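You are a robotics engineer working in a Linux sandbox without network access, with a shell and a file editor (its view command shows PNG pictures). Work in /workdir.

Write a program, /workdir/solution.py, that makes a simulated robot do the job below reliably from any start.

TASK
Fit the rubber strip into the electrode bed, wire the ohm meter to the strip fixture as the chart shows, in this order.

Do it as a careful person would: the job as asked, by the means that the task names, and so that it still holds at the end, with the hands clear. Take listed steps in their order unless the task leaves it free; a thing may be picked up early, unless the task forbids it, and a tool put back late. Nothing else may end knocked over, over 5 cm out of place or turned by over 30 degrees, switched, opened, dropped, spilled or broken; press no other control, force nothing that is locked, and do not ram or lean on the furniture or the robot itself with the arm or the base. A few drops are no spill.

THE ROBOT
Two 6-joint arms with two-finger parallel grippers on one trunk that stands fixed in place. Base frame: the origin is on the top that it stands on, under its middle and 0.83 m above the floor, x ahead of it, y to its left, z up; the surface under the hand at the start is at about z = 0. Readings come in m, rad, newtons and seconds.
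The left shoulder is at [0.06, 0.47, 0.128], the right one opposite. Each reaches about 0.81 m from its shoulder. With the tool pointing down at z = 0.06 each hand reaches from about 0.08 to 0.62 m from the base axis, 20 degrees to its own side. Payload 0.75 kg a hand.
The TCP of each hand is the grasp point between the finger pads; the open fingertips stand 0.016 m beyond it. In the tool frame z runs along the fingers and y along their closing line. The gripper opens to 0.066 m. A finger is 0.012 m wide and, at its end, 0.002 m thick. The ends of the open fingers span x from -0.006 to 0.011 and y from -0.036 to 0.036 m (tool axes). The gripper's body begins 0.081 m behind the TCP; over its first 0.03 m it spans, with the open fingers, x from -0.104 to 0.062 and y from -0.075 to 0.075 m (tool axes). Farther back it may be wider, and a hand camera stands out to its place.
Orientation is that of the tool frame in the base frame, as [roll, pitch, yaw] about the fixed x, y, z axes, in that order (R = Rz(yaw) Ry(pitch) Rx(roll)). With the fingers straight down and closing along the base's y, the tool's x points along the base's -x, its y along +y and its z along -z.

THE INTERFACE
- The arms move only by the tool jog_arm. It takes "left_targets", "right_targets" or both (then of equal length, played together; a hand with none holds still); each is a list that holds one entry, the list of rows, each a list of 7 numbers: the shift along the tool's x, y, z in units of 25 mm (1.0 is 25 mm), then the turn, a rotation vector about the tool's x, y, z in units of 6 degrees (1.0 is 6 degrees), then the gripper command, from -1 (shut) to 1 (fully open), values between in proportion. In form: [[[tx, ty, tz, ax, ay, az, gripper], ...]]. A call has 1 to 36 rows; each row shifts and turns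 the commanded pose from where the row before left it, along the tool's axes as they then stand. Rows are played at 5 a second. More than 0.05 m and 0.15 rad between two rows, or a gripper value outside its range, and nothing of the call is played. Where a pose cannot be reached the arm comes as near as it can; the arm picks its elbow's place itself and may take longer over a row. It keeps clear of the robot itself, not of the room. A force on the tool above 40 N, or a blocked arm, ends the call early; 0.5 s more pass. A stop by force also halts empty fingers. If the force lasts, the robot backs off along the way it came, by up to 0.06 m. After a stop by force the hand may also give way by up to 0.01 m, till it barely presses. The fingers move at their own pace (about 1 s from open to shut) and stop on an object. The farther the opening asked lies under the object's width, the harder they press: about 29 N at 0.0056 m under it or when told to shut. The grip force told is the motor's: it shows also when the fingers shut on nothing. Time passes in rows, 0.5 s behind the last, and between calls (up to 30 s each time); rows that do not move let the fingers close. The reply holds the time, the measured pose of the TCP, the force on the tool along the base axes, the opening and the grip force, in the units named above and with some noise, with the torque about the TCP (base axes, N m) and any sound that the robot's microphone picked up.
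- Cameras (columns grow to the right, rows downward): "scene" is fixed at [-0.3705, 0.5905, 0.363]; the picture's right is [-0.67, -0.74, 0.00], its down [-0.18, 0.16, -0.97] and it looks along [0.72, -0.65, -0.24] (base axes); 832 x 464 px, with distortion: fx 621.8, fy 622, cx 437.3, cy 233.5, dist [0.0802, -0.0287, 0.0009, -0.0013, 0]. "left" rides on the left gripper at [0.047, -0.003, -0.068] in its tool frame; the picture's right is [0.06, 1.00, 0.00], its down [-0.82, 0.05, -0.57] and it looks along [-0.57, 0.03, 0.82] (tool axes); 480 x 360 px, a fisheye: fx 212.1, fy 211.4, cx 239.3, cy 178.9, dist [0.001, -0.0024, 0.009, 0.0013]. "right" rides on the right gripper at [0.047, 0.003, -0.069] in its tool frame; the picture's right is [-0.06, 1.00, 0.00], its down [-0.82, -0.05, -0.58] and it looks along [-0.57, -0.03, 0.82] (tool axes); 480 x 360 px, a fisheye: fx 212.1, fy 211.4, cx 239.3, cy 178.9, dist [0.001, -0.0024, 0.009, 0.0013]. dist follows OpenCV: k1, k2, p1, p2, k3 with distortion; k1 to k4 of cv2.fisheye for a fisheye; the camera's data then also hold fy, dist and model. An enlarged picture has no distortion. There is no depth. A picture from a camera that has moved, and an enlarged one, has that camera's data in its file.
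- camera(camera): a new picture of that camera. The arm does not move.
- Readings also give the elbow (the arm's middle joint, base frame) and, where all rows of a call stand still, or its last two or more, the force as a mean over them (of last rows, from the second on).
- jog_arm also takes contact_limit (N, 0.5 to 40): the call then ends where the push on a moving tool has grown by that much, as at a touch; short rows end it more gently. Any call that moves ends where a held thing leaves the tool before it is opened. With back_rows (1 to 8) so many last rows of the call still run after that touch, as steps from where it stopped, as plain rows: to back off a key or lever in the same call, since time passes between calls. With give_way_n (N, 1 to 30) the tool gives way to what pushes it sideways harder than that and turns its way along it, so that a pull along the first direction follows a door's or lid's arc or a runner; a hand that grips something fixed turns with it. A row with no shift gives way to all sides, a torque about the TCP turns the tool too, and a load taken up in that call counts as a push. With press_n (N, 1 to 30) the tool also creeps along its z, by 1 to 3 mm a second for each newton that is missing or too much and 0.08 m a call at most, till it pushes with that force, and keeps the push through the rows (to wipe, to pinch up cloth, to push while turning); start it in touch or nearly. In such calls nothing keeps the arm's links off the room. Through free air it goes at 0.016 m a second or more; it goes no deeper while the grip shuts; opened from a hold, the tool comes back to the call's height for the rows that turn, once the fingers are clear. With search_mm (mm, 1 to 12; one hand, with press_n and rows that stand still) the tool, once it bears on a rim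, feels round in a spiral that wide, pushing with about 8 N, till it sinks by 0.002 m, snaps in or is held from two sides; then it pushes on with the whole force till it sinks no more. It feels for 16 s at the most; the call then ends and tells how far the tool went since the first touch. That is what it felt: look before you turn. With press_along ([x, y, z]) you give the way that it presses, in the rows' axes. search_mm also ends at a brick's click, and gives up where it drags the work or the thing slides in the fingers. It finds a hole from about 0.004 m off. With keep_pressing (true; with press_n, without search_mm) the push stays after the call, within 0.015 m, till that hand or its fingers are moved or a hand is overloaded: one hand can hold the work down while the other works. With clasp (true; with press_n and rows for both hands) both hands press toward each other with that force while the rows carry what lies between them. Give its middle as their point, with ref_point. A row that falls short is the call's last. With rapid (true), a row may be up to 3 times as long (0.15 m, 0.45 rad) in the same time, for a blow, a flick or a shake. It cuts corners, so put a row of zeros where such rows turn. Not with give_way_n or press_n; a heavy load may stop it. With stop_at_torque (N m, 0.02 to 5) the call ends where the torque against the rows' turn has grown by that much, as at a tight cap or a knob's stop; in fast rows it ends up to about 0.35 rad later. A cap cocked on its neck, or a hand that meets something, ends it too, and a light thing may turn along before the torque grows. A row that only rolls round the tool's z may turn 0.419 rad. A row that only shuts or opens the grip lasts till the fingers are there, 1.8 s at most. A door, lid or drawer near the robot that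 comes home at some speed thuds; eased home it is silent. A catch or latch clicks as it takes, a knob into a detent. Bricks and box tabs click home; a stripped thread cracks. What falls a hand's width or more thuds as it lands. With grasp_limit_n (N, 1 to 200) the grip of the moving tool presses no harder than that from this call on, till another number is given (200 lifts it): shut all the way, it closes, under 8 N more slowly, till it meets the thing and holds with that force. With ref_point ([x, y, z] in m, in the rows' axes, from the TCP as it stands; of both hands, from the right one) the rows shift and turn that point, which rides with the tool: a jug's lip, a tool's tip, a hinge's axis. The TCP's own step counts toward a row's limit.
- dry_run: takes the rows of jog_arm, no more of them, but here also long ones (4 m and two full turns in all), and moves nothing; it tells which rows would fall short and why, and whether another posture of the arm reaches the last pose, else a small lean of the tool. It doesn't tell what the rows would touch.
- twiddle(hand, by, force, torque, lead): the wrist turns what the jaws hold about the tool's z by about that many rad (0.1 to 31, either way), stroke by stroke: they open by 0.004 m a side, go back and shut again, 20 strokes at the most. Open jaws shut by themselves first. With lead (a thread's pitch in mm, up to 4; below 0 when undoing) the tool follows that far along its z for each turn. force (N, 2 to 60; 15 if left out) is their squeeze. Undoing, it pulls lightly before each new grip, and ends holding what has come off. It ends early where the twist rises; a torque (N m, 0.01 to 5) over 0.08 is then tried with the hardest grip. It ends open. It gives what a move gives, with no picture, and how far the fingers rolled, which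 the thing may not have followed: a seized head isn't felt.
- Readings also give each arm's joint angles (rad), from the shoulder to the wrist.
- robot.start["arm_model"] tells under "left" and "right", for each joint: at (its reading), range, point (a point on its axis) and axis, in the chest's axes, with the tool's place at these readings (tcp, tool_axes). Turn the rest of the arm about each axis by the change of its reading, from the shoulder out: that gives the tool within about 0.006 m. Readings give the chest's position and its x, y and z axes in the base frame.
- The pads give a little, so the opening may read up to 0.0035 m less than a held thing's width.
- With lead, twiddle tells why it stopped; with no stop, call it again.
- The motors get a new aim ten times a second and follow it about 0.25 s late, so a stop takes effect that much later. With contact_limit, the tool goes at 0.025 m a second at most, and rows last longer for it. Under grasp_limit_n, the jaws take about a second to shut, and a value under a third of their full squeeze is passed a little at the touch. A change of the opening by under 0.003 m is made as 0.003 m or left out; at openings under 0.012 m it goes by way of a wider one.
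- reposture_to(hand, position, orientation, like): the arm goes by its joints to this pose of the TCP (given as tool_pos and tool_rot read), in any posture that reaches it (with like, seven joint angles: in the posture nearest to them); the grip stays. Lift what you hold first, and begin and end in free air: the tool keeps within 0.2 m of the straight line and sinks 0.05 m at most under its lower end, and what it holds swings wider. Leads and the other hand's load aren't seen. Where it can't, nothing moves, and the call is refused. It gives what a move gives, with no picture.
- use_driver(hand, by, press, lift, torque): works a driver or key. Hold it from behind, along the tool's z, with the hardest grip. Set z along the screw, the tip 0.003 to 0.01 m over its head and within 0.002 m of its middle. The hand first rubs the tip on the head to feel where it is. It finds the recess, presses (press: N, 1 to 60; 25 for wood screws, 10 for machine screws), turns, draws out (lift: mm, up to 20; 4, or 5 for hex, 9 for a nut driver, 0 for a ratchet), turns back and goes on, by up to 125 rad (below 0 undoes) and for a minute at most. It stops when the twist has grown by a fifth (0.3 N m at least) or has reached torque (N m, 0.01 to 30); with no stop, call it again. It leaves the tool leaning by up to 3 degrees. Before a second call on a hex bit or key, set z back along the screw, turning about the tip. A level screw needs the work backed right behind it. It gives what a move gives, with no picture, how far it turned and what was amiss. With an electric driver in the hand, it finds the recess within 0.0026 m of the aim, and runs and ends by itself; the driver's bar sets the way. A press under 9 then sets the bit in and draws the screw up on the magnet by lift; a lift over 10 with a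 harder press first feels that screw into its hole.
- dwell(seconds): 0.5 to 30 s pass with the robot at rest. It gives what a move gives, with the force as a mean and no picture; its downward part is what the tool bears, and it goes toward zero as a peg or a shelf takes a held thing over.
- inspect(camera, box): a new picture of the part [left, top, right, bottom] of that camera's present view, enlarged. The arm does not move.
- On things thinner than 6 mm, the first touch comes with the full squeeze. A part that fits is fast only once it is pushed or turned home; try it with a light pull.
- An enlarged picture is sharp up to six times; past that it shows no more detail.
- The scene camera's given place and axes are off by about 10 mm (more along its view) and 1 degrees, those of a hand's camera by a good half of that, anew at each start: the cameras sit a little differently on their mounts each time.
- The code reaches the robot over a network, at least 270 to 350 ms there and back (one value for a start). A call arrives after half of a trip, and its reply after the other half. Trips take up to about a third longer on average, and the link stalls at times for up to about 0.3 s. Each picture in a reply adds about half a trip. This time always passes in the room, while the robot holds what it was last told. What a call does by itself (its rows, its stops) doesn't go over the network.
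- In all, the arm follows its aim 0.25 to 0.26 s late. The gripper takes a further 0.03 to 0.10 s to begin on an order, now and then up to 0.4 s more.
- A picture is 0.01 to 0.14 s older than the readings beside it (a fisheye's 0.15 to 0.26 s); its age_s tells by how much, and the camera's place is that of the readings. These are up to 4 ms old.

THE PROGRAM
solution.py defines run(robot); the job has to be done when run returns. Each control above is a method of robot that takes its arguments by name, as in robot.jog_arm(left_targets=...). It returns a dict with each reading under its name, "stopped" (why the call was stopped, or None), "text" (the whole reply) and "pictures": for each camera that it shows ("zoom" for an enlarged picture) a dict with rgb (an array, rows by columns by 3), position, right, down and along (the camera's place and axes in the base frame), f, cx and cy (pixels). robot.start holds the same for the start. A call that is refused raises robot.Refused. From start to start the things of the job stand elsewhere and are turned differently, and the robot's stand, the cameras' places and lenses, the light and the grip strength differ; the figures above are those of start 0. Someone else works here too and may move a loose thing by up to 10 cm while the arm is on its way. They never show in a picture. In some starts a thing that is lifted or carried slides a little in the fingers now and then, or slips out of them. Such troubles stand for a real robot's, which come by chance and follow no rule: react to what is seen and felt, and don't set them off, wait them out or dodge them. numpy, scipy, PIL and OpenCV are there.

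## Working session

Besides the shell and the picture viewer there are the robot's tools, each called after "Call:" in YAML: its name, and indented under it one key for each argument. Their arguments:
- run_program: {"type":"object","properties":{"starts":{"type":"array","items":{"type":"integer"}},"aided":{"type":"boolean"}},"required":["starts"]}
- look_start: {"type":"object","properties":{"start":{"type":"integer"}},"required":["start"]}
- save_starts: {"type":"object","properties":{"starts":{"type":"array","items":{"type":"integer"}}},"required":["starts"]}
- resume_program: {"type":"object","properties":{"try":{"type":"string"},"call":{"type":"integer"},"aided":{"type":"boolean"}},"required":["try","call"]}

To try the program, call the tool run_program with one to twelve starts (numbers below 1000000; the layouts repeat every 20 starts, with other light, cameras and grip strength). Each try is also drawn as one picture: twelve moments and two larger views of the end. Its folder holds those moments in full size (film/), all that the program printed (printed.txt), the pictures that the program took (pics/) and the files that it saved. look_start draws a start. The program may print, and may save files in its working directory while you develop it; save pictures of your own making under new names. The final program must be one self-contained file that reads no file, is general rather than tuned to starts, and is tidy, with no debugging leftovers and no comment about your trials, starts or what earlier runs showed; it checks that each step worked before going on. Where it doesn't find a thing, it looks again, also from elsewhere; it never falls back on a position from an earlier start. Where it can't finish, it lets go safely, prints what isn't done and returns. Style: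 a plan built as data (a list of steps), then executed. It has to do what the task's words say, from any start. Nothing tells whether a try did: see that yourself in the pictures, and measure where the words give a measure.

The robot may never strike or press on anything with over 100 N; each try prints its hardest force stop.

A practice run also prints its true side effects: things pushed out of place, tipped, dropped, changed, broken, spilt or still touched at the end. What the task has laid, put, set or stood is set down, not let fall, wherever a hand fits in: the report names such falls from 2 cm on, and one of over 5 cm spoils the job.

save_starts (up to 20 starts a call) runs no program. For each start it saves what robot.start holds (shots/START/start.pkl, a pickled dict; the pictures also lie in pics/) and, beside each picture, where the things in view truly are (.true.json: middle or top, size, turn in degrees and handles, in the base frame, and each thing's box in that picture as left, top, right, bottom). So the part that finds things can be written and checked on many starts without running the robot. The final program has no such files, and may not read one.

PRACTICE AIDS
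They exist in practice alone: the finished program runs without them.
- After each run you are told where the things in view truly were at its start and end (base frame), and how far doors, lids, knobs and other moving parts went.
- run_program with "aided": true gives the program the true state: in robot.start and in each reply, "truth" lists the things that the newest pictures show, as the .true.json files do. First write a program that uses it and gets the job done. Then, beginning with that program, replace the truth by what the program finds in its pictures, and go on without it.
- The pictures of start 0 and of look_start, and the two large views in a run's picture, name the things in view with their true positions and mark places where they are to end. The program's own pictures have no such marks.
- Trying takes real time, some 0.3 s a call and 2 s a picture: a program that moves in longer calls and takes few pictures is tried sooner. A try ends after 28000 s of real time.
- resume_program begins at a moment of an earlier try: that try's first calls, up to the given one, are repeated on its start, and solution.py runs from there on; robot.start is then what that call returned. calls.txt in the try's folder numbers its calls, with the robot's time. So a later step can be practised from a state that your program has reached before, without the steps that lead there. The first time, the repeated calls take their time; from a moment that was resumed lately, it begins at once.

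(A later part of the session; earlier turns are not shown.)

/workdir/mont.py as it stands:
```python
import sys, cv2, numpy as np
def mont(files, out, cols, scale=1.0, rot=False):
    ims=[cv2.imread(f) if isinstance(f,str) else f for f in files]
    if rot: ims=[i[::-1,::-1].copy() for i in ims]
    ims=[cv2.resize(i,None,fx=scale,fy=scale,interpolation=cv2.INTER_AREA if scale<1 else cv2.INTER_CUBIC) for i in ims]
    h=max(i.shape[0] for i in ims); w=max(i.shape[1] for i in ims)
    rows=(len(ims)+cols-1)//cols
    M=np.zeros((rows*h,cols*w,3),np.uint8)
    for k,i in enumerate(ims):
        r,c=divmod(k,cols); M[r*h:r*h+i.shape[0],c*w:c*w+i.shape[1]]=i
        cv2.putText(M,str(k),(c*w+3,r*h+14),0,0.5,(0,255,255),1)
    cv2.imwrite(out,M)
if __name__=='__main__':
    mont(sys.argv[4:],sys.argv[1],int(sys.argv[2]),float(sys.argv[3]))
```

```bash
cd /workdir; ls runs/003_start0 runs/003_start0/pics; head -c 5000 runs/003_start0/printed.txt; head -20 runs/003_start0/calls.txt
```

```text
runs/003_start0:
calls.txt
film
film.png
log.pkl
pics
printed.txt
solution.py

runs/003_start0/pics:
000_left.json
000_left.png
000_right.json
000_right.png
000_scene.json
000_scene.png
027_right.json
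027_right.png
028_zoom.json
028_zoom.png
030_right.json
030_right.png
031_zoom.json
031_zoom.png
035_right.json
035_right.png
036_zoom.json
036_zoom.png
037_zoom.json
037_zoom.png
042_right.json
042_right.png
043_zoom.json
043_zoom.png
048_left.json
048_left.png
049_zoom.json
049_zoom.png
053_left.json
053_left.png
056_left.json
056_left.png
057_zoom.json
057_zoom.png
059_left.json
059_left.png
060_scene.json
060_scene.png
/workdir/runs/003_start0 ['.link', 'solution.py', 'printed.txt', 'pics'] True
right cmd [ 0.3  -0.06  0.15] err mm [-1.4  1.9  3.3] deg [ 0.09 -0.01  0.11] None [1.2, 2.9, 2.0] 1.5 []
clock: 1.5
left_tool_pos: [0.3182, 0.1536, 0.2522]
left_tool_rot: [3.131, -0.007, 3.138]
left_contact_force: [-1.1, 2.0, -1.6]
left_wrist_torque: [-0.14, -0.04, -0.02]
left_opening: 0.066
left_grasp_force: 0.1
left_joint angles: [0.887, 0.183, 0.0, 1.255, -0.002, 1.716, 0.883]
left_elbow: [0.1321, 0.3819, 0.412]
right_tool_pos: [0.2986, -0.0581, 0.1533]
right_tool_rot: [3.14, 0.262, -3.14]
right_contact_force: [1.2, 2.9, 2.0]
right_wrist_torque: [-0.09, 0.1, -0.07]
right_opening: 0.066
right_grasp_force: 0.0
right_joint angles: [1.143, 0.337, 0.0, 1.386, -0.244, 1.314, 1.19]
right_elbow: [0.1241, -0.328, 0.391]
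right joints allow a turn about the tool's z of: [1.745, -4.189]
chest position: [-0.0001, 0.0002, 0.1279]
chest axes: [[1.0, 0.0, 0.0], [0.0, 1.0, 0.0], [0.0, 0.0, 1.0]]
dict_keys(['stopped', 'text', 'clock', 'left_tool_pos', 'left_tool_rot', 'left_contact_force', 'left_wrist_torque', 'left_opening', 'left_grasp_force', 'left_joint angles', 'left_elbow', 'right_tool_pos', 'right_tool_rot', 'right_contact_force', 'right_wrist_torque', 'right_opening', 'right_grasp_force', 'right_joint angles', 'right_elbow', "right joints allow a turn about the tool's z of", 'chest position', 'chest axes', 'truth', 'pictures'])
right cmd [ 0.3  -0.06  0.15] err mm [-0.6  1.6  2.6] deg [-0.03 -0.07  0.08] None [1.3, 2.5, 2.2] 2.5 []
right cmd [ 0.3  -0.06  0.15] err mm [-0.7  1.5  2.4] deg [-0.03 -0.07  0.08] None [1.0, 3.0, 1.1] 3.5 []
right cmd [ 0.3  -0.06  0.15] err mm [-0.7  1.4  2.2] deg [-0.03 -0.07  0.2 ] None [1.1, 3.0, 3.0] 4.6 []
right cmd [ 0.3   -0.059  0.15 ] err mm [-0.7  0.3  2.1] deg [-0.03 -0.07  0.08] None [-0.9, -0.3, -0.2] 5.6 []
right cmd [ 0.3   -0.058  0.15 ] err mm [-0.6 -0.7  2.1] deg [-0.03 -0.07  0.08] None [-2.5, -5.5, -0.7] 6.6 []
right cmd [ 0.3   -0.057  0.15 ] err mm [-0.6 -1.6  2.1] deg [-0.03 -0.07  0.08] None [-1.6, -4.5, -1.5] 7.7 []
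right cmd [ 0.3   -0.056  0.15 ] err mm [-0.4 -2.3  1. ] deg [-0.09 -0.07  0.07] None [-3.8, -5.9, -1.4] 8.7 []
right cmd [ 0.3   -0.055  0.15 ] err mm [-0.2 -2.3  1.1] deg [-0.09 -0.07  0.07] None [-2.3, -5.9, -2.9] 9.8 []
right cmd [ 0.3   -0.054  0.15 ] err mm [ 0.3 -2.8  0.8] deg [-0.09 -0.07  0.07] None [-2.8, -7.3, -2.0] 10.8 []
right cmd [ 0.3   -0.054  0.151] err mm [ 0.2 -2.9  0.1] deg [-0.2  -0.07 -0.08] None [-2.6, -6.5, -2.8] 12.0 []
right cmd [ 0.3   -0.054  0.152] err mm [ 0.5 -2.   0.9] deg [-0.09 -0.18 -0.05] None [-2.0, -7.7, -2.6] 13.0 []
right cmd [ 0.3   -0.054  0.153] err mm [ 0.5 -2.   0.4] deg [-0.09 -0.18 -0.12] None [-2.3, -7.1, -2.0] 14.0 []
right cmd [ 0.3   -0.054  0.154] err mm [ 0.7 -2.1 -0.3] deg [-0.09 -0.18 -0.12] None [-2.6, -6.7, -3.2] 15.0 []
right cmd [ 0.3   -0.054  0.155] err mm [ 0.7 -1.8  0.5] deg [-0.09 -0.18 -0.12] None [-3.0, -6.1, -3.0] 16.1 []
right cmd [ 0.3   -0.054  0.156] err mm [ 0.5 -2.1 -0.4] deg [-0.2  -0.13 -0.14] None [-2.8, -5.6, -2.1] 17.1 []
right cmd [ 0.301 -0.054  0.156] err mm [-0.4 -2.   0.1] deg [-0.2  -0.13 -0.14] None [-1.8, -5.8, -2.2] 18.1 []
right cmd [ 0.302 -0.054  0.156] err mm [-1.1 -1.1  1.2] deg [-0.02 -0.18  0.03] None [-3.5, -7.2, -2.0] 19.2 []
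right cmd [ 0.303 -0.054  0.156] err mm [-1.4 -1.1  1.1] deg [-0.09 -0.18  0.18] None [-3.2, -6.0, -1.9] 20.2 []
right cmd [ 0.304 -0.054  0.156] err mm [-1.7 -0.9  1.2] deg [-0.09 -0.18  0.18] None [-2.9, -6.4, -1.9] 21.2 []
right cmd [ 0.305 -0.054  0.156] err mm [-1.8 -0.8  1.1] deg [-0.09 -0.3   0.18] None [-4.1, -6.7, -2.2] 22.3 []
right cmd [ 0.306 -0.054  0.156] err mm [-1.  -1.5  1.5] deg [-0.09 -0.3   0.18] None [-3.6, -5.6, -2.3] 23.4 []
28.557300329208374
2.77 times; it has an f, cx and cy of its own {'position': array([ 0.2419, -0.053 ,  0.2111]), 'right': array([0.0545, 0.9984, 0.0139]), 'down': array([ 0.636 , -0.0455,  0.7704]), 'along': array([ 0.7698, -0.0331, -0.6374]), 'f': 588.1, 'cx': 237.5, 'cy': 236.3, 'age_s': 0.198} (480, 480, 3)
right cmd [ 0.36 -0.06  0.14] err mm [ 0.4 -1.7  1.8] deg [ 0.09 -0.52 -0.32] None [-6.0, -6.4, -3.1] 25.7 []
right cmd [ 0.3  -0.06  0.14] err mm [ 0.1  2.2 -6.5] deg [-0.61  0.29  0.21] None [3.7, 7.2, 0.8] 28.0 []
right cmd [ 0.3  -0.06  0.05] err mm [1.  2.4 6.4] deg [ 0.35  0.   -0.08] None [0.8, 2.0, 2.0] 29.6 []
right cmd [ 0.3  -0.06  0.15] err mm [-0.2 -1.  -0.5] deg [-0.21 -0.4   0.09] None [-3.2, -6.5, -1.2] 32.8 []
right cmd [ 0.37  -0.297  0.15 ] err mm [ 2.5  1.5 -1.8] deg [-0.03  0.52  0.03] None [4.5, 1.8, 1.2] 35.4 []
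right cmd [ 0.37  -0.297  0.07 ] err mm [3.3 1.7 6.2] deg [ 0.61 -0.52  0.04] None [1.5, 0.5, 2.3] 36.8 []
right cmd [ 0.3   -0.297  0.2  ] err mm [ 0.4 -1.  -6.9] deg [0.02 0.69 0.09] None [-0.1, -0.1, -2.3] 39.7 []
left cmd [0.28 0.13 0.15] err mm [0.1 0.1 3.9] deg [-0.09 -0.23 -0.09] None [0.9, -2.4, 2.1] 41.3 []
left cmd [0.28 0.13 0.06] err mm [ 0.4 -1.5  6.6] deg [-0.51 1.5 s jog_arm
2 2.5 s jog_arm
3 3.5 s jog_arm
4 4.6 s jog_arm
5 5.6 s jog_arm
6 6.6 s jog_arm
7 7.7 s jog_arm
8 8.7 s jog_arm
9 9.8 s jog_arm
10 10.8 s jog_arm
11 12.0 s jog_arm
12 13.0 s jog_arm
13 14.0 s jog_arm
14 15.0 s jog_arm
15 16.1 s jog_arm
16 17.1 s jog_arm
17 18.1 s jog_arm
18 19.2 s jog_arm
19 20.2 s jog_arm
20 21.2 s jog_arm
```

```bash
cd /workdir; python3 -c "
from mont import mont
p='runs/003_start0/pics/'
mont([p+f+'.png' for f in ['030_right','031_zoom','035_right','036_zoom','037_zoom','043_zoom','048_left','049_zoom','053_left','056_left','057_zoom','059_left']],'v/a.png',4,1,rot=True)
"; cat runs/003_start0/pics/03{6,7}_zoom.json; tail -32 runs/003_start0/calls.txt | tr '\n' ';'
```

```text
{"position": [0.234, -0.0555, 0.1046], "right": [0.0554, 0.9981, 0.0265], "down": [0.5689, -0.0533, 0.8206], "along": [0.8206, -0.0305, -0.5707], "f": 430.5, "cx": 237.9, "cy": 173.0, "age_s": 0.189}{"position": [0.234, -0.0562, 0.1025], "right": [0.0581, 0.9979, 0.0282], "down": [0.5663, -0.0563, 0.8223], "along": [0.8222, -0.0318, -0.5684], "f": 1222.1, "cx": 235.4, "cy": 52.5, "age_s": 0.195}20 21.2 s jog_arm;21 22.3 s jog_arm;22 23.4 s jog_arm;23 23.7 s camera;24 24.1 s inspect;25 25.7 s jog_arm;26 26.1 s camera;27 26.5 s inspect;28 28.0 s jog_arm;29 29.6 s jog_arm;30 29.9 s camera;31 30.4 s inspect;32 31.0 s inspect;33 32.8 s jog_arm;34 35.4 s jog_arm;35 36.8 s jog_arm;36 37.2 s camera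;37 37.7 s inspect;38 39.7 s jog_arm;39 41.3 s jog_arm;40 42.9 s jog_arm;41 43.2 s camera;42 43.7 s inspect;43 45.4 s jog_arm;44 48.9 s jog_arm;45 49.2 s camera;46 50.8 s jog_arm;47 51.1 s camera;48 51.6 s inspect;49 54.4 s jog_arm;50 54.7 s camera;51 55.2 s camera;
```

View /workdir/v/a.png

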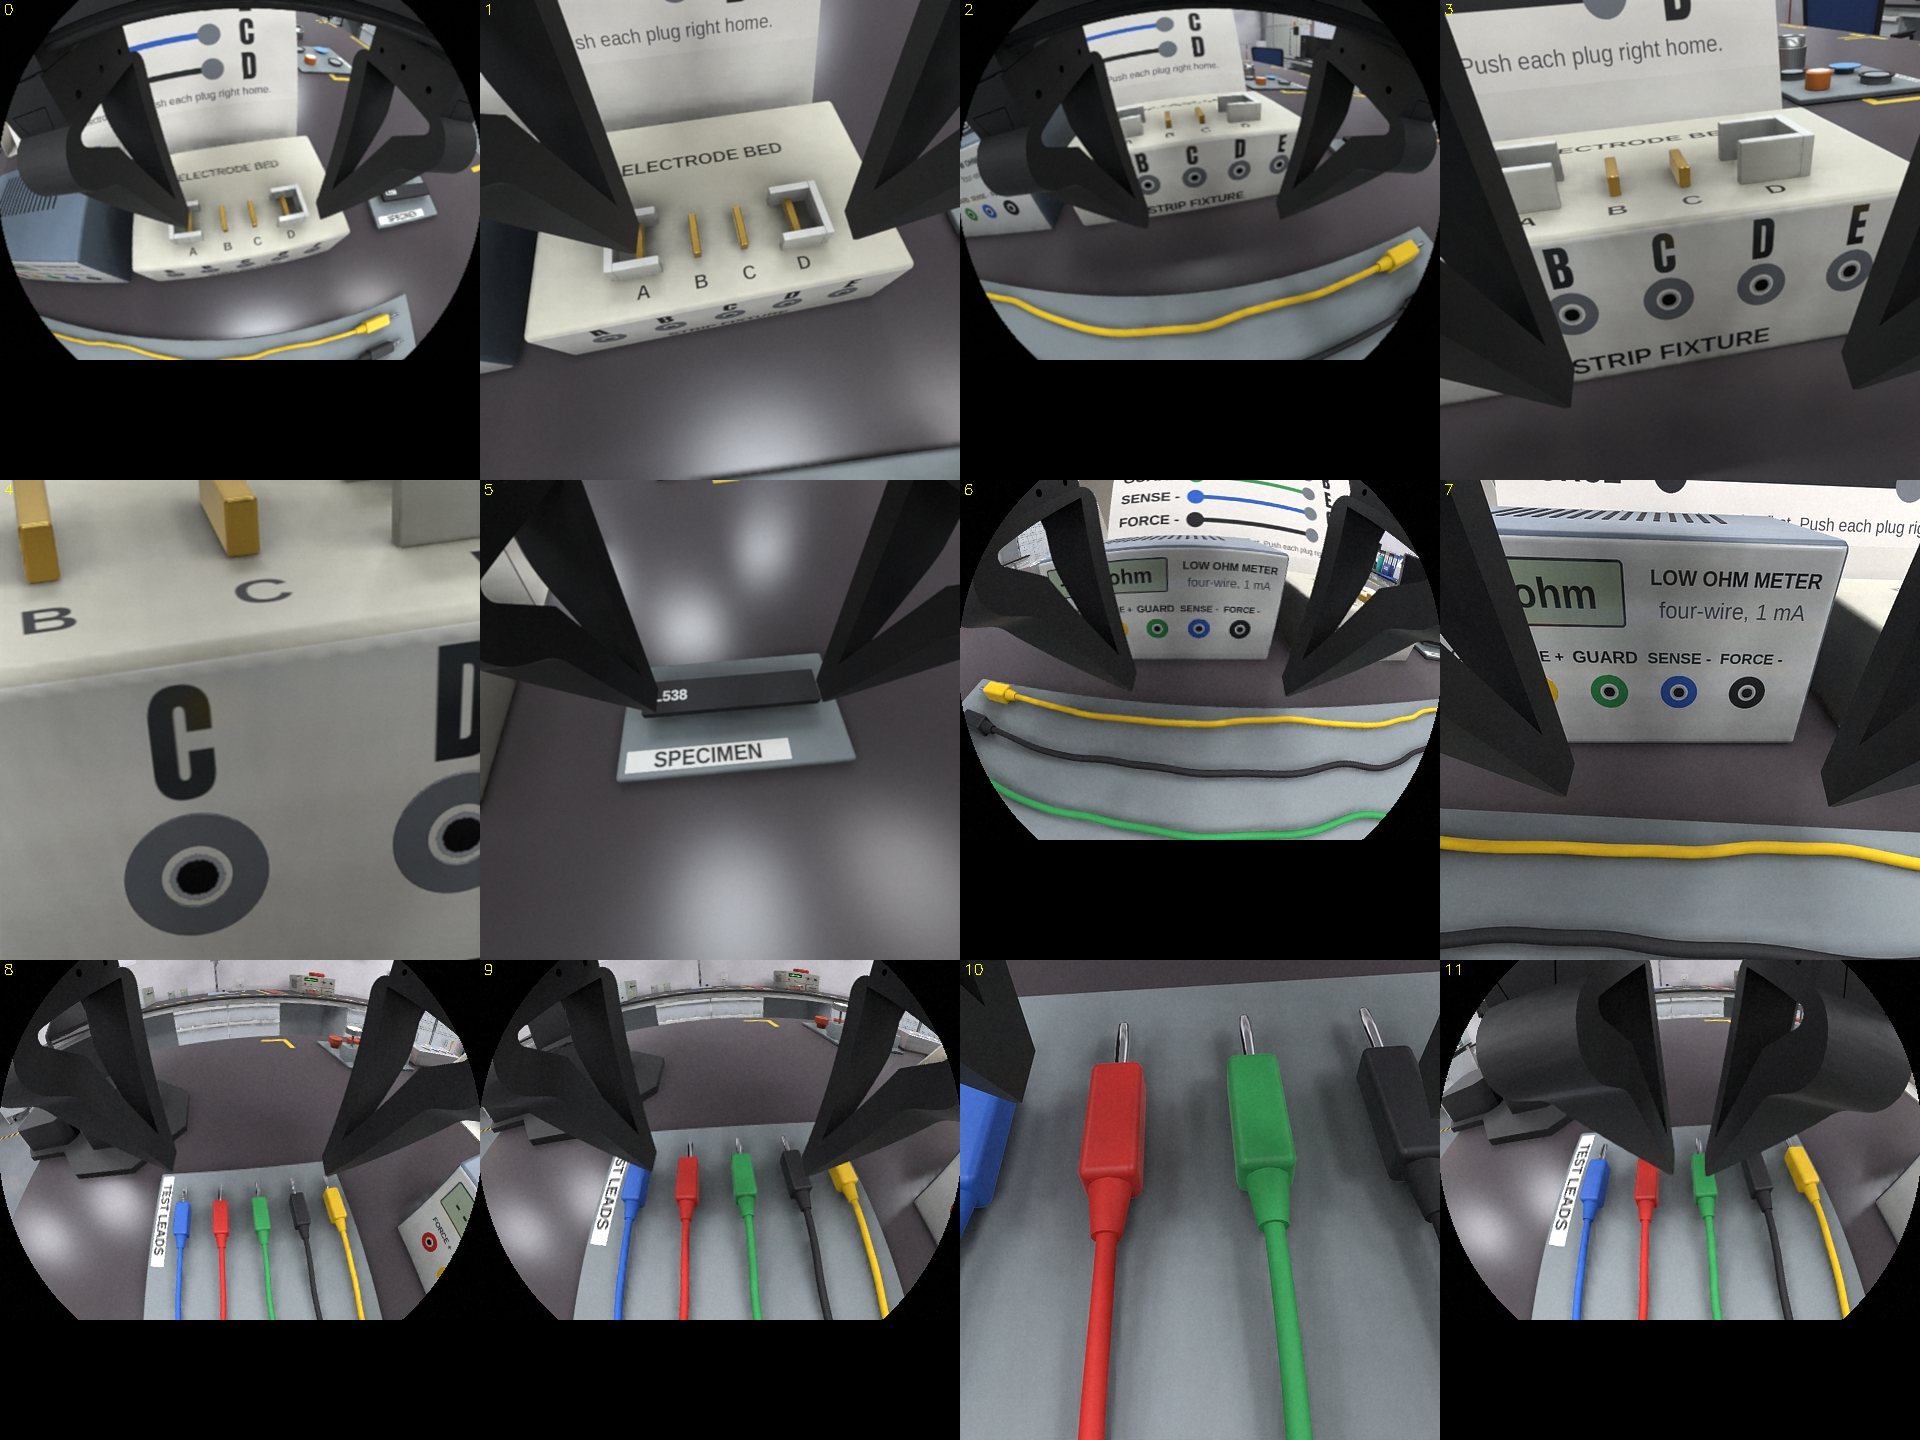

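```bash
cd /workdir; cat > dev.py <<'E'
import numpy as np, pickle, os, time, json, cv2
from scipy.spatial.transform import Rotation as Rot

def rot_of(rpy): return Rot.from_euler('xyz', rpy).as_matrix()
def down(yaw=0., tilt=0., roll=0.):
    return Rot.from_euler('z', yaw, degrees=True).as_matrix() @ Rot.from_euler('x', roll, degrees=True).as_matrix() @ Rot.from_euler('y', -tilt, degrees=True).as_matrix() @ np.diag([-1., 1, -1])

def camR(pic): 
    M=np.array([pic['right'],pic['down'],pic['along']]).T
    u,_,v=np.linalg.svd(M); return u@v
def projc(pic,X):
    X=np.asarray(X,float)
    if pic.get('model')=='fisheye':
        r=np.hypot(X[...,0],X[...,1])+1e-12; th=np.arctan2(r,X[...,2]); k=pic['dist']
        d=th*(1+k[0]*th**2+k[1]*th**4+k[2]*th**6+k[3]*th**8)
        return np.stack([pic['cx']+pic['f']*d*X[...,0]/r, pic['cy']+pic['fy']*d*X[...,1]/r],-1)
    x=X[...,0]/X[...,2]; y=X[...,1]/X[...,2]
    if pic.get('model')=='radial':
        k=pic['dist']; r2=x*x+y*y; s=1+k[0]*r2+k[1]*r2**2+k[4]*r2**3
        x,y=x*s+2*k[2]*x*y+k[3]*(r2+2*x*x), y*s+k[2]*(r2+2*y*y)+2*k[3]*x*y
    return np.stack([pic['cx']+pic['f']*x,pic['cy']+pic.get('fy',pic['f'])*y],-1)
def proj(pic,P): return projc(pic,(np.asarray(P)-pic['position'])@camR(pic))
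def box_of(pic,P,m=10):
    uv=proj(pic,P); h,w=pic['rgb'].shape[:2]
    lo=np.maximum(uv.min(0)-m,0); hi=np.minimum(uv.max(0)+m,[w,h])
    return [int(lo[0]),int(lo[1]),int(hi[0]),int(hi[1])]

class Arm:
    def __init__(s, robot, side):
        s.robot, s.side = robot, side
        s.read(robot.start); s.cp, s.cR = s.p.copy(), s.R.copy(); s.g = 1.0
    def read(s, r):
        s.p = np.array(r[s.side+'_tool_pos']); s.R = rot_of(r[s.side+'_tool_rot']); s.last = r
    def rows(s, p, R, g, step=0.03, astep=0.12, hold=0):
        rv = Rot.from_matrix(s.cR.T @ R).as_rotvec()
        n = int(max(1, np.ceil(np.linalg.norm(p-s.cp)/step), np.ceil(np.linalg.norm(rv)/astep)))
        out = []; Rk = s.cR
        for k in range(n):
            out.append(list(Rk.T @ (p-s.cp)/n/0.025) + list(rv/n/np.radians(6)) + [g])
            Rk = Rk @ Rot.from_rotvec(rv/n).as_matrix()
        return out + [[0,0,0,0,0,0,g]]*hold
    def go(s, p, R=None, g=None, **k):
        p = np.array(p, float); R = s.cR if R is None else R; s.g = s.g if g is None else g
        kw = {a:k.pop(a) for a in list(k) if a not in ('step','astep','hold')}
        rows = s.rows(p, R, s.g, **k)
        r = s.robot.jog_arm(**{s.side+'_targets': [[[float(x) for x in w] for w in rows]]}, **kw)
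        s.read(r); s.cp, s.cR = p, R
        print(s.side, 'cmd', p.round(4), 'err mm', ((s.p-p)*1000).round(1), 'deg', np.degrees(Rot.from_matrix(s.R@R.T).as_rotvec()).round(2), r['stopped'], r[s.side+'_contact_force'], r['clock'])
        return r
E
cat > solution.py <<'E'
import sys; sys.path.insert(0,'/workdir')
from dev import *
def run(robot):
    log=[robot.start]
    L, R = Arm(robot,'left'), Arm(robot,'right')
    tr={t['name']:t for t in robot.start['truth']} if isinstance(robot.start['truth'],list) else robot.start['truth']
    bed=np.array(tr['electrode bed']['top']); bx,by=bed[:2]
    def shot(A, things=()):
        r = robot.camera(camera=A.side); log.append(r); pic=r['pictures'][A.side]
        for P in things:
            try:
                r = robot.inspect(camera=A.side, box=box_of(pic,P,14)); log.append(r)
            except robot.Refused as e: print('refused',e)
    def corners(c,s): return np.array([[c[0]+a*s[0]/2,c[1]+b*s[1]/2,c[2]+d*s[2]/2] for a in(-1,1) for b in(-1,1) for d in (-1,1)])
    FX=corners([bx+0.02,by,0.03],[.11,.18,.06]); ME=corners([bx+0.03,by+0.21,0.045],[.13,.19,.09])
    L.go([0.3,0.4,0.25],down(0,0))
    for p,o,z in [([bx-0.16,by,0.2],(0,45),[FX,ME]),([bx-0.1,by,0.12],(0,45),[FX]),([bx-0.08,by-0.1,0.14],(35,40),[FX]),([bx-0.08,by+0.1,0.14],(-35,40),[FX]),
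                ([bx+0.03,by,0.2],(0,10),[FX]),([bx,by-0.07,0.18],(90,20),[FX]),([bx-0.1,by+0.05,0.16],(0,20),[]),([bx-0.1,by+0.05,0.16],(20,0),[]),([bx-0.1,by-0.05,0.16],(-30,0),[]),([bx-0.1,by-0.05,0.16],(0,20,25),[]),([bx-0.1,by-0.05,0.16],(0,20,-25),[]),
                ([0.2,-0.2,0.12],(30,20),[]),([0.25,-0.35,0.15],(60,20),[])]:
        R.go(p,down(*o),hold=3); shot(R,z)
    R.go([0.3,-0.4,0.25],down(0,0))
    by+=0.21
    for p,o,z in [([bx-0.16,by,0.2],(0,45),[FX,ME]),([bx-0.1,by,0.14],(0,45),[ME]),([bx-0.08,by+0.1,0.16],(-35,40),[ME]),([bx-0.08,by-0.1,0.16],(35,40),[ME]),
                ([bx-0.1,by-0.15,0.16],(0,20),[]),([bx-0.1,by-0.05,0.16],(20,0),[]),([bx-0.1,by,0.16],(-30,0),[]),([bx-0.1,by,0.16],(0,20,25),[]),([bx-0.1,by,0.16],(0,20,-25),[]),
                ([0.2,0.2,0.12],(-30,20),[]),([0.25,0.33,0.15],(-60,20),[])]:
        L.go(p,down(*o),hold=3); shot(L,z)
    pickle.dump(log, open('log.pkl','wb'))
E
```

```text
(no output)
```

Call:
run_program:
  starts: [0,1,4]
  aided: true

```text
start 0: the program ran to its end; ended at 92 s after 62 calls; force stops 0; side effects: none; picture: runs/004_start0/film.png
truly, at the start (base frame, m): rubber strip middle [0.389, -0.297, 0.019], turned -96.0 degrees; electrode bed top [0.387, -0.06, 0.067], turned -90.0 degrees; blue lead middle [0.146, 0.066, 0.011]; blue plug middle [0.165, 0.304, 0.014], turned -5.0 degrees; blue plug middle [0.127, -0.172, 0.014], turned -5.0 degrees; red lead middle [0.178, 0.064, 0.011]; red plug middle [0.197, 0.302, 0.014], turned -5.0 degrees; red plug middle [0.159, -0.175, 0.014], turned -5.0 degrees; green lead middle [0.21, 0.061, 0.011]; green plug middle [0.228, 0.299, 0.014], turned -5.0 degrees; green plug middle [0.191, -0.177, 0.014], turned -5.0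 degrees; black lead middle [0.242, 0.059, 0.011]; black plug middle [0.26, 0.297, 0.014], turned -5.0 degrees; black plug middle [0.223, -0.18, 0.014], turned -5.0 degrees; yellow lead middle [0.273, 0.056, 0.011]; yellow plug middle [0.292, 0.294, 0.014], turned -5.0 degrees
truly, at the end (base frame, m): rubber strip middle [0.389, -0.297, 0.019], turned -96.0 degrees; electrode bed top [0.387, -0.06, 0.067], turned -90.0 degrees; blue lead middle [0.146, 0.066, 0.011]; blue plug middle [0.165, 0.304, 0.014], turned -5.0 degrees; blue plug middle [0.127, -0.172, 0.014], turned -5.0 degrees; red lead middle [0.178, 0.064, 0.011]; red plug middle [0.197, 0.302, 0.014], turned -5.0 degrees; red plug middle [0.159, -0.175, 0.014], turned -5.0 degrees; green lead middle [0.21, 0.061, 0.011]; green plug middle [0.228, 0.299, 0.014], turned -5.0 degrees; green plug middle [0.191, -0.177, 0.014], turned -5.0 degrees; black lead middle [0.242, 0.059, 0.011]; black plug middle [0.26, 0.297, 0.014], turned -5.0 degrees; black plug middle [0.223, -0.18, 0.014], turned -5.0 degrees; yellow lead middle [0.273, 0.056, 0.011]; yellow plug middle [0.292, 0.294, 0.014], turned -5.0 degrees
.59 -0.32 -0.07] None [0.5, 0.6, 2.7] 9.3
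right cmd [ 0.307 -0.16   0.14 ] err mm [-0.3  1.4 -1.1] deg [-0.12  0.14 -0.43] None [2.6, 6.5, -0.2] 12.9
right cmd [0.307 0.04  0.14 ] err mm [  0.7 -11.4  -0.1] deg [-0.26  0.04  4.22] None [1.1, 2.4, 1.3] 17.0
right cmd [ 0.417 -0.06   0.2  ] err mm [ 7.2 -4.6  1.6] deg [-0.09 -0.09  3.86] None [-7.1, -9.0, -4.7] 20.9
right cmd [ 0.387 -0.13   0.18 ] err mm [14.  -3.2 -5.1] deg [-0.14  0.57  4.03] None [5.8, 3.9, 0.5] 26.1
right cmd [ 0.287 -0.01   0.16 ] err mm [  3.2 -14.4   1.1] deg [ 0.09 -0.11  4.02] None [-1.3, -5.4, -0.7] 31.3
right cmd [ 0.287 -0.01   0.16 ] err mm [  2.1 -13.8   1.2] deg [ 0.07 -0.41  4.1 ] None [-4.2, -7.6, -2.9] 34.3
right cmd [ 0.287 -0.11   0.16 ] err mm [ 10.9 -10.8  -3.3] deg [-0.44  0.23  4.41] None [4.2, 5.8, 2.0] 37.8
right cmd [ 0.287 -0.11   0.16 ] err mm [  9.9 -11.5  -1.4] deg [-0.36  0.22  4.  ] None [2.8, 4.5, 0.4] 41.0
right cmd [ 0.287 -0.11   0.16 ] err mm [ 10.6 -13.9   1.9] deg [ 0.25 -0.12  3.91] None [-2.9, -6.3, -1.9] 44.5
right cmd [ 0.2  -0.2   0.12] err mm [ 17.9 -16.2   1.3] deg [-0.01 -0.34  3.94] None [1.6, 4.4, 1.7] 47.7
right cmd [ 0.25 -0.35  0.15] err mm [ 24.1 -14.6  -2.2] deg [ 0.59 -0.22  4.24] None [-3.1, 0.5, -2.0] 50.8
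right cmd [ 0.3  -0.4   0.25] err mm [ 28.6 -10.6  -1.5] deg [ 1.13 -0.07  4.27] None [-4.1, 0.6, -4.2] 54.1
left cmd [0.227 0.15  0.2  ] err mm [-0.8  2.6 -0.5] deg [-0.06 -0.09  0.14] None [0.5, 3.5, -0.4] 57.4
left cmd [0.287 0.15  0.14 ] err mm [-0.4 -1.   3.3] deg [-0.51 -0.21  0.1 ] None [-0.5, -0.6, 2.4] 60.8
left cmd [0.307 0.25  0.16 ] err mm [ 0.2 -0.3 -0.8] deg [ 0.12  0.13 -0.08] None [2.9, -3.9, 0.5] 64.4
left cmd [0.307 0.05  0.16 ] err mm [0.7 0.6 0.7] deg [ 0.04 -0.1  -0.04] None [-2.1, 7.4, -1.0] 69.0
left cmd [0.287 0.    0.16 ] err mm [ -2.    0.8 -12.4] deg [1.76 0.28 0.03] None [0.8, -3.5, -1.8] 72.5
left cmd [0.287 0.1   0.16 ] err mm [-0.2 -2.6 -5.2] deg [ 0.61  0.1  -0.2 ] None [2.2, -4.3, -0.8] 75.4
left cmd [0.287 0.15  0.16 ] err mm [-0.6 -0.9 -3.9] deg [ 0.93  0.39 -0.  ] None [3.6, -5.8, 1.5] 78.9
left cmd [0.287 0.15  0.16 ] err mm [-1.2  1.2  0.7] deg [-0.18 -0.08 -0.28] None [-2.1, 3.8, -0.8] 82.1
left cmd [0.287 0.15  0.16 ] err mm [-0.2 -0.7 -2.9] deg [ 0.64  0.16 -0.13] None [3.0, -4.8, 0.5] 85.6
left cmd [0.2  0.2  0.12] err mm [ 1.3 -0.8 -0.6] deg [-0.04 -0.24  0.15] None [2.6, -3.4, -1.0] 88.7
left cmd [0.25 0.33 0.15] err mm [-0.6 -0.9 -0.9] deg [-0.34 -0.1  -0.23] None [0.8, -0.7, -0.6] 91.6

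start 1: the program ran to its end; ended at 91 s after 62 calls; force stops 0; side effects: none; picture: runs/004_start1/film.png
truly, at the start (base frame, m): rubber strip middle [0.322, -0.347, 0.019], turned -102.0 degrees; electrode bed top [0.337, -0.11, 0.067], turned -90.0 degrees; blue lead middle [0.114, 0.076, 0.011]; blue plug middle [0.133, 0.315, 0.014], turned -5.0 degrees; blue plug middle [0.095, -0.162, 0.014], turned -5.0 degrees; red lead middle [0.146, 0.074, 0.011]; red plug middle [0.165, 0.312, 0.014], turned -5.0 degrees; red plug middle [0.127, -0.164, 0.014], turned -5.0 degrees; green lead middle [0.178, 0.071, 0.011]; green plug middle [0.197, 0.31, 0.014], turned -5.0 degrees; green plug middle [0.159, -0.167, 0.014], turned -5.0 degrees; black lead middle [0.21, 0.069, 0.011]; black plug middle [0.229, 0.307, 0.014], turned -5.0 degrees; black plug middle [0.191, -0.169, 0.014], turned -5.0 degrees; yellow lead middle [0.242, 0.066, 0.011]; yellow plug middle [0.261, 0.304, 0.014], turned -5.0 degrees
truly, at the end (base frame, m): rubber strip middle [0.322, -0.347, 0.019], turned -102.0 degrees; electrode bed top [0.337, -0.11, 0.067], turned -90.0 degrees; blue lead middle [0.114, 0.076, 0.011]; blue plug middle [0.133, 0.315, 0.014], turned -5.0 degrees; blue plug middle [0.095, -0.162, 0.014], turned -5.0 degrees; red lead middle [0.146, 0.074, 0.011]; red plug middle [0.165, 0.312, 0.014], turned -5.0 degrees; red plug middle [0.127, -0.164, 0.014], turned -5.0 degrees; green lead middle [0.178, 0.071, 0.011]; green plug middle [0.197, 0.31, 0.014], turned -5.0 degrees; green plug middle [0.159, -0.167, 0.014], turned -5.0 degrees; black lead middle [0.21, 0.069, 0.011]; black plug middle [0.229, 0.307, 0.014], turned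 -5.0 degrees; black plug middle [0.191, -0.169, 0.014], turned -5.0 degrees; yellow lead middle [0.242, 0.066, 0.011]; yellow plug middle [0.261, 0.304, 0.014], turned -5.0 degrees
6 3.3] deg [-0.06 -0.32  0.03] None [0.2, 0.7, 2.2] 9.6
right cmd [ 0.257 -0.21   0.14 ] err mm [ 1.2  0.7 -0.4] deg [-0.56 -0.24 -0.4 ] None [1.5, 4.3, -0.5] 13.1
right cmd [ 0.257 -0.01   0.14 ] err mm [-0.9 -0.8 -0.8] deg [-0.53 -0.25  0.46] None [-2.7, -8.9, -1.1] 17.6
right cmd [ 0.367 -0.11   0.2  ] err mm [  1.4   0.6 -12.1] deg [-1.39  0.72 -0.27] None [0.0, 1.5, -3.0] 21.3
right cmd [ 0.337 -0.18   0.18 ] err mm [ 1.4  0.9 -4.8] deg [-0.46  0.3  -0.08] None [4.1, 3.6, -1.1] 26.4
right cmd [ 0.237 -0.06   0.16 ] err mm [-0.5 -1.  -0.2] deg [-0.57 -0.4   0.28] None [-1.3, -3.8, -2.0] 31.5
right cmd [ 0.237 -0.06   0.16 ] err mm [-0.  -0.9  0.3] deg [-0.16 -0.49 -0.03] None [-1.0, -2.9, -1.4] 34.3
right cmd [ 0.237 -0.16   0.16 ] err mm [-0.7  1.7 -4.7] deg [-0.97  0.09  0.57] None [2.4, 4.2, 1.7] 37.8
right cmd [ 0.237 -0.16   0.16 ] err mm [ 0.3  0.3 -3.1] deg [-0.73  0.3  -0.48] None [2.3, 4.0, 0.6] 40.8
right cmd [ 0.237 -0.16   0.16 ] err mm [-0.7 -0.6  0. ] deg [ 0.12 -0.03 -0.02] None [-1.1, -4.6, -0.5] 44.2
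right cmd [ 0.2  -0.2   0.12] err mm [ 0.5  0.4 -1.3] deg [-0.49 -0.61 -0.04] None [0.6, 4.0, 0.5] 47.3
right cmd [ 0.25 -0.35  0.15] err mm [-0.4  1.7 -0.4] deg [ 0.1  -0.28  0.07] None [2.0, 1.4, -1.3] 50.3
right cmd [ 0.3  -0.4   0.25] err mm [-2.3  1.2 -1.3] deg [0.38 0.   0.49] None [-2.6, -0.1, -2.0] 53.6
left cmd [0.177 0.1   0.2  ] err mm [-1.6  2.7  0.1] deg [-0.15  0.08 -0.35] None [0.6, 4.3, -1.7] 57.2
left cmd [0.237 0.1   0.14 ] err mm [-1.2 -0.7  5.3] deg [-0.71 -0.1   0.18] None [-0.2, -0.5, 3.2] 60.5
left cmd [0.257 0.2   0.16 ] err mm [-0.5 -0.3 -0.2] deg [-0.12 -0.05  0.36] None [1.2, -4.0, 0.7] 64.0
left cmd [ 0.257 -0.     0.16 ] err mm [-1.9 -0.5  1.5] deg [-0.13 -0.08 -0.55] None [-2.0, 9.9, -1.0] 68.5
left cmd [ 0.237 -0.05   0.16 ] err mm [ -1.3   0.5 -14.3] deg [1.97 0.22 0.11] None [1.0, -5.4, -1.0] 72.0
left cmd [0.237 0.05  0.16 ] err mm [ 0.6 -0.9 -6.3] deg [ 0.81  0.05 -0.08] None [4.1, -7.8, 0.8] 74.8
left cmd [0.237 0.1   0.16 ] err mm [-0.8 -1.5 -4.1] deg [ 0.68  0.2  -0.  ] None [1.5, -7.1, 1.0] 78.2
left cmd [0.237 0.1   0.16 ] err mm [-1.1  1.3  1.1] deg [-0.23  0.28 -0.26] None [-2.1, 5.9, -1.7] 81.3
left cmd [0.237 0.1   0.16 ] err mm [-0.1 -0.7 -2.2] deg [ 0.67 -0.06 -0.13] None [2.2, -6.9, 0.5] 84.7
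left cmd [0.2  0.2  0.12] err mm [ 0.6 -2.   0.5] deg [-0.4   0.23  0.12] None [1.8, -4.6, -1.5] 87.8
left cmd [0.25 0.33 0.15] err mm [-1.2 -0.1 -1.6] deg [-0.45  0.21 -0.34] None [1.1, -0.8, -1.8] 90.6

start 4: the program ran to its end; ended at 88 s after 62 calls; force stops 0; side effects: none; picture: runs/004_start4/film.png
truly, at the start (base frame, m): rubber strip middle [0.41, -0.258, 0.019], turned -86.0 degrees; electrode bed top [0.387, -0.06, 0.067], turned -90.0 degrees; blue lead middle [0.164, -0.033, 0.011]; blue plug middle [0.148, 0.206, 0.014], turned 4.0 degrees; blue plug middle [0.179, -0.271, 0.014], turned 4.0 degrees; red lead middle [0.196, -0.031, 0.011]; red plug middle [0.18, 0.208, 0.014], turned 4.0 degrees; red plug middle [0.211, -0.269, 0.014], turned 4.0 degrees; green lead middle [0.228, -0.028, 0.011]; green plug middle [0.212, 0.21, 0.014], turned 4.0 degrees; green plug middle [0.243, -0.267, 0.014], turned 4.0 degrees; black lead middle [0.26, -0.026, 0.011]; black plug middle [0.244, 0.212, 0.014], turned 4.0 degrees; black plug middle [0.275, -0.265, 0.014], turned 4.0 degrees; yellow lead middle [0.292, -0.024, 0.011]; yellow plug middle [0.276, 0.214, 0.014], turned 4.0 degrees
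truly, at the end (base frame, m): rubber strip middle [0.41, -0.258, 0.019], turned -86.0 degrees; electrode bed top [0.387, -0.06, 0.067], turned -90.0 degrees; blue lead middle [0.164, -0.033, 0.011]; blue plug middle [0.148, 0.206, 0.014], turned 4.0 degrees; blue plug middle [0.179, -0.271, 0.014], turned 4.0 degrees; red lead middle [0.196, -0.031, 0.011]; red plug middle [0.18, 0.208, 0.014], turned 4.0 degrees; red plug middle [0.211, -0.269, 0.014], turned 4.0 degrees; green lead middle [0.228, -0.028, 0.011]; green plug middle [0.212, 0.21, 0.014], turned 4.0 degrees; green plug middle [0.243, -0.267, 0.014], turned 4.0 degrees; black lead middle [0.26, -0.026, 0.011]; black plug middle [0.244, 0.212, 0.014], turned 4.0 degrees; black plug middle [0.275, -0.265, 0.014], turned 4.0 degrees; yellow lead middle [0.292, -0.024, 0.011]; yellow plug middle [0.276, 0.214, 0.014], turned 4.0 degrees
 -0.32 -0.1 ] None [-0.2, -0.2, 2.4] 8.6
right cmd [ 0.307 -0.16   0.14 ] err mm [ 0.1  1.1 -1.3] deg [-0.44  0.05 -0.41] None [3.0, 3.7, -0.1] 12.0
right cmd [0.307 0.04  0.14 ] err mm [  0.1 -13.5  -1.7] deg [-0.26  0.04  4.28] None [-2.3, -9.7, -2.0] 15.9
right cmd [ 0.417 -0.06   0.2  ] err mm [ 7.7 -3.2  1.3] deg [ 0.09 -0.02  4.12] None [-6.2, -7.3, -5.0] 19.5
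right cmd [ 0.387 -0.13   0.18 ] err mm [14.1 -4.6 -7.1] deg [-0.25  0.56  4.32] None [6.5, 4.9, 0.2] 24.6
right cmd [ 0.287 -0.01   0.16 ] err mm [  2.8 -15.1   0.8] deg [-0.18 -0.29  4.55] None [-1.3, -4.5, -1.0] 29.6
right cmd [ 0.287 -0.01   0.16 ] err mm [  2.3 -14.8   0.6] deg [ 0.17 -0.36  4.27] None [-3.6, -6.9, -1.3] 32.5
right cmd [ 0.287 -0.11   0.16 ] err mm [ 13.5 -12.2  -4.2] deg [-0.54  0.28  4.7 ] None [3.1, 5.1, -0.1] 35.9
right cmd [ 0.287 -0.11   0.16 ] err mm [ 11.6 -13.4  -3.6] deg [-0.66  0.03  4.26] None [2.8, 4.6, 0.9] 38.9
right cmd [ 0.287 -0.11   0.16 ] err mm [ 10.6 -15.4   1.1] deg [ 0.31 -0.16  4.27] None [-1.9, -5.1, -0.8] 42.3
right cmd [ 0.2  -0.2   0.12] err mm [ 18.4 -19.8   1. ] deg [-0.04 -0.5   4.19] None [1.0, 3.9, 0.8] 45.3
right cmd [ 0.25 -0.35  0.15] err mm [ 24.1 -14.6  -2.9] deg [0.64 0.12 4.47] None [-2.0, 0.3, -2.3] 48.3
right cmd [ 0.3  -0.4   0.25] err mm [ 31.7 -11.3  -3.4] deg [ 1.02 -0.19  4.62] None [-3.6, -0.4, -2.6] 51.5
left cmd [0.227 0.15  0.2  ] err mm [-0.3  2.4 -1.1] deg [-0.06 -0.09  0.26] None [-0.9, 3.1, -1.5] 54.7
left cmd [0.287 0.15  0.14 ] err mm [ 0.5 -0.9  3.3] deg [-0.55 -0.21  0.17] None [-0.8, -1.0, 2.2] 58.1
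left cmd [0.307 0.25  0.16 ] err mm [ 0.1 -0.9 -1.9] deg [0.11 0.28 0.24] None [1.7, -4.0, 0.0] 61.5
left cmd [0.307 0.05  0.16 ] err mm [1.5 0.3 1.6] deg [ 0.03 -0.32 -0.21] None [-2.2, 6.8, -1.5] 66.0
left cmd [0.287 0.    0.16 ] err mm [ -1.3   0.9 -13.8] deg [ 1.97  0.1  -0.06] None [0.6, -2.6, -2.7] 69.4
left cmd [0.287 0.1   0.16 ] err mm [ 1.7 -1.8 -5.7] deg [ 0.54 -0.05 -0.14] None [4.1, -6.5, 0.3] 72.2
left cmd [0.287 0.15  0.16 ] err mm [-0.8 -2.  -5.1] deg [ 0.77  0.35 -0.  ] None [2.9, -5.9, 0.8] 75.6
left cmd [0.287 0.15  0.16 ] err mm [-1.   0.2  2. ] deg [-0.19 -0.14  0.06] None [-1.6, 3.4, 0.6] 78.7
left cmd [0.287 0.15  0.16 ] err mm [ 0.3 -1.4 -3.9] deg [ 0.55  0.03 -0.05] None [2.8, -4.1, 1.0] 82.1
left cmd [0.2  0.2  0.12] err mm [ 2.6 -1.9 -1.1] deg [-0.03 -0.11  0.41] None [1.9, -4.4, -0.4] 85.1
left cmd [0.25 0.33 0.15] err mm [ 0.5  0.  -0.7] deg [-0.42  0.17 -0.15] None [1.5, -1.5, -1.4] 87.9
```

```bash
cd /workdir; ls -l --time-style=full-iso runs/*/log.pkl runs/*/solution.py
```

```text
-rw-r--r-- 1 agent agent  9031744 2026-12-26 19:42:47.628659639 +0000 runs/003_start0/log.pkl
-rw-r--r-- 1 agent agent     3311 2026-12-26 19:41:19.430027566 +0000 runs/003_start0/solution.py
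-rw-r--r-- 1 agent agent 23049940 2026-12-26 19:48:16.212673498 +0000 runs/004_start0/log.pkl
-rw-r--r-- 1 agent agent     1977 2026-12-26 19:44:58.377367160 +0000 runs/004_start0/solution.py
-rw-r--r-- 1 agent agent 23049928 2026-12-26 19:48:22.400673759 +0000 runs/004_start1/log.pkl
-rw-r--r-- 1 agent agent     1977 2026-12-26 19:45:02.977526880 +0000 runs/004_start1/solution.py
-rw-r--r-- 1 agent agent 23049928 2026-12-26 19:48:12.576673344 +0000 runs/004_start4/log.pkl
-rw-r--r-- 1 agent agent     1977 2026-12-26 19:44:56.101745802 +0000 runs/004_start4/solution.py
```

```bash
cd /workdir; cat > kin.py <<'E'
import numpy as np
from scipy.spatial.transform import Rotation as Rot
J=[0,1,3,4,5,6]
def rv2R(v):
    import cv2; return cv2.Rodrigues(np.asarray(v,float))[0]
def R2rv(R): return Rot.from_matrix(R).as_rotvec()
class Kin:
    def __init__(s,start,side):
        m=start['arm_model'][side]; ch=np.array([0,0,0.128])
        s.at=np.array(m['at'])[J]; s.rng=np.array(m['range'])[J]
        s.pt=np.array(m['point'])[J]+ch; s.ax=np.array(m['axis'])[J]; s.ax/=np.linalg.norm(s.ax,axis=1)[:,None]
        s.p0=np.array(m['tcp'])+ch; u,_,v=np.linalg.svd(np.array(m['tool_axes']).T); s.R0=u@v
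    def fk(s,q,full=False):
        R=np.eye(3); t=np.zeros(3); P=[];A=[]
        for i in range(6):
            P.append(R@s.pt[i]+t); A.append(R@s.ax[i])
            Ri=rv2R(s.ax[i]*(q[i]-s.at[i])); t=t+R@(s.pt[i]-Ri@s.pt[i]); R=R@Ri
        p=R@s.p0+t; Rt=R@s.R0
        if full:
            P=np.array(P);A=np.array(A)
            return p,Rt,np.vstack([np.cross(A,p-P).T,A.T]),P
        return p,Rt
    def ik(s,p,R,q):
        q=np.array(q,float)
        for _ in range(100):
            p1,R1,Jm,_=s.fk(q,True); e=np.r_[p-p1,R2rv(R@R1.T)]
            if np.abs(e).max()<1e-6: break
            dq=np.linalg.solve(Jm.T@Jm+1e-6*np.eye(6),Jm.T@e); q+=dq*min(1,0.3/np.abs(dq).max())
        return q,np.abs(e).max()
E
python3 -c "
from dev import *; from kin import *
np.set_printoptions(precision=3,suppress=True,linewidth=200)
log=pickle.load(open('runs/004_start0/log.pkl','rb'))
for side in ['right']:
  K=Kin(log[0],side)
  for r in log:
    if side in r['pictures']:
        q=np.array(r[side+'_joint angles'])[J]; p,R=K.fk(q)
        print(q,(p-r[side+'_tool_pos'])*1000,np.degrees(R2rv(R@rot_of(r[side+'_tool_rot']).T)))
q,e=K.ik(np.array([.307,.04,.14]),down(-35,40),K.at); print(q,e)
for s in range(20):
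    st=pickle.load(open(f'shots/{s}/start.pkl','rb')); K=Kin(st,'right'); p,R,Jm,P=K.fk(np.zeros(6),True)
    if s<3: print(P,p,R)
"

```

```text
[ 0.918  0.361  0.997 -0.002  1.799  0.913] [-0.004 -0.113  0.374] [ 0.015 -0.058 -0.001]Traceback (most recent call last):
  File "<string>", line 9, in <module>
    q=np.array(r[side+'_joint angles'])[J]; p,R=K.fk(q)
               ~^^^^^^^^^^^^^^^^^^^^^^
KeyError: 'right_joint angles'
```

```bash
cd /workdir; ls runs/004_start4/pics/*zoom.png; python3 -c "
from mont import mont
import glob
mont(sorted(glob.glob('runs/004_start4/pics/*zoom.png')),'v/a.png',4,1,rot=True)
"
```

```text
runs/004_start4/pics/005_zoom.png
runs/004_start4/pics/006_zoom.png
runs/004_start4/pics/009_zoom.png
runs/004_start4/pics/013_zoom.png
runs/004_start4/pics/016_zoom.png
runs/004_start4/pics/020_zoom.png
runs/004_start4/pics/024_zoom.png
runs/004_start4/pics/047_zoom.png
runs/004_start4/pics/048_zoom.png
runs/004_start4/pics/051_zoom.png
runs/004_start4/pics/055_zoom.png
runs/004_start4/pics/058_zoom.png
```

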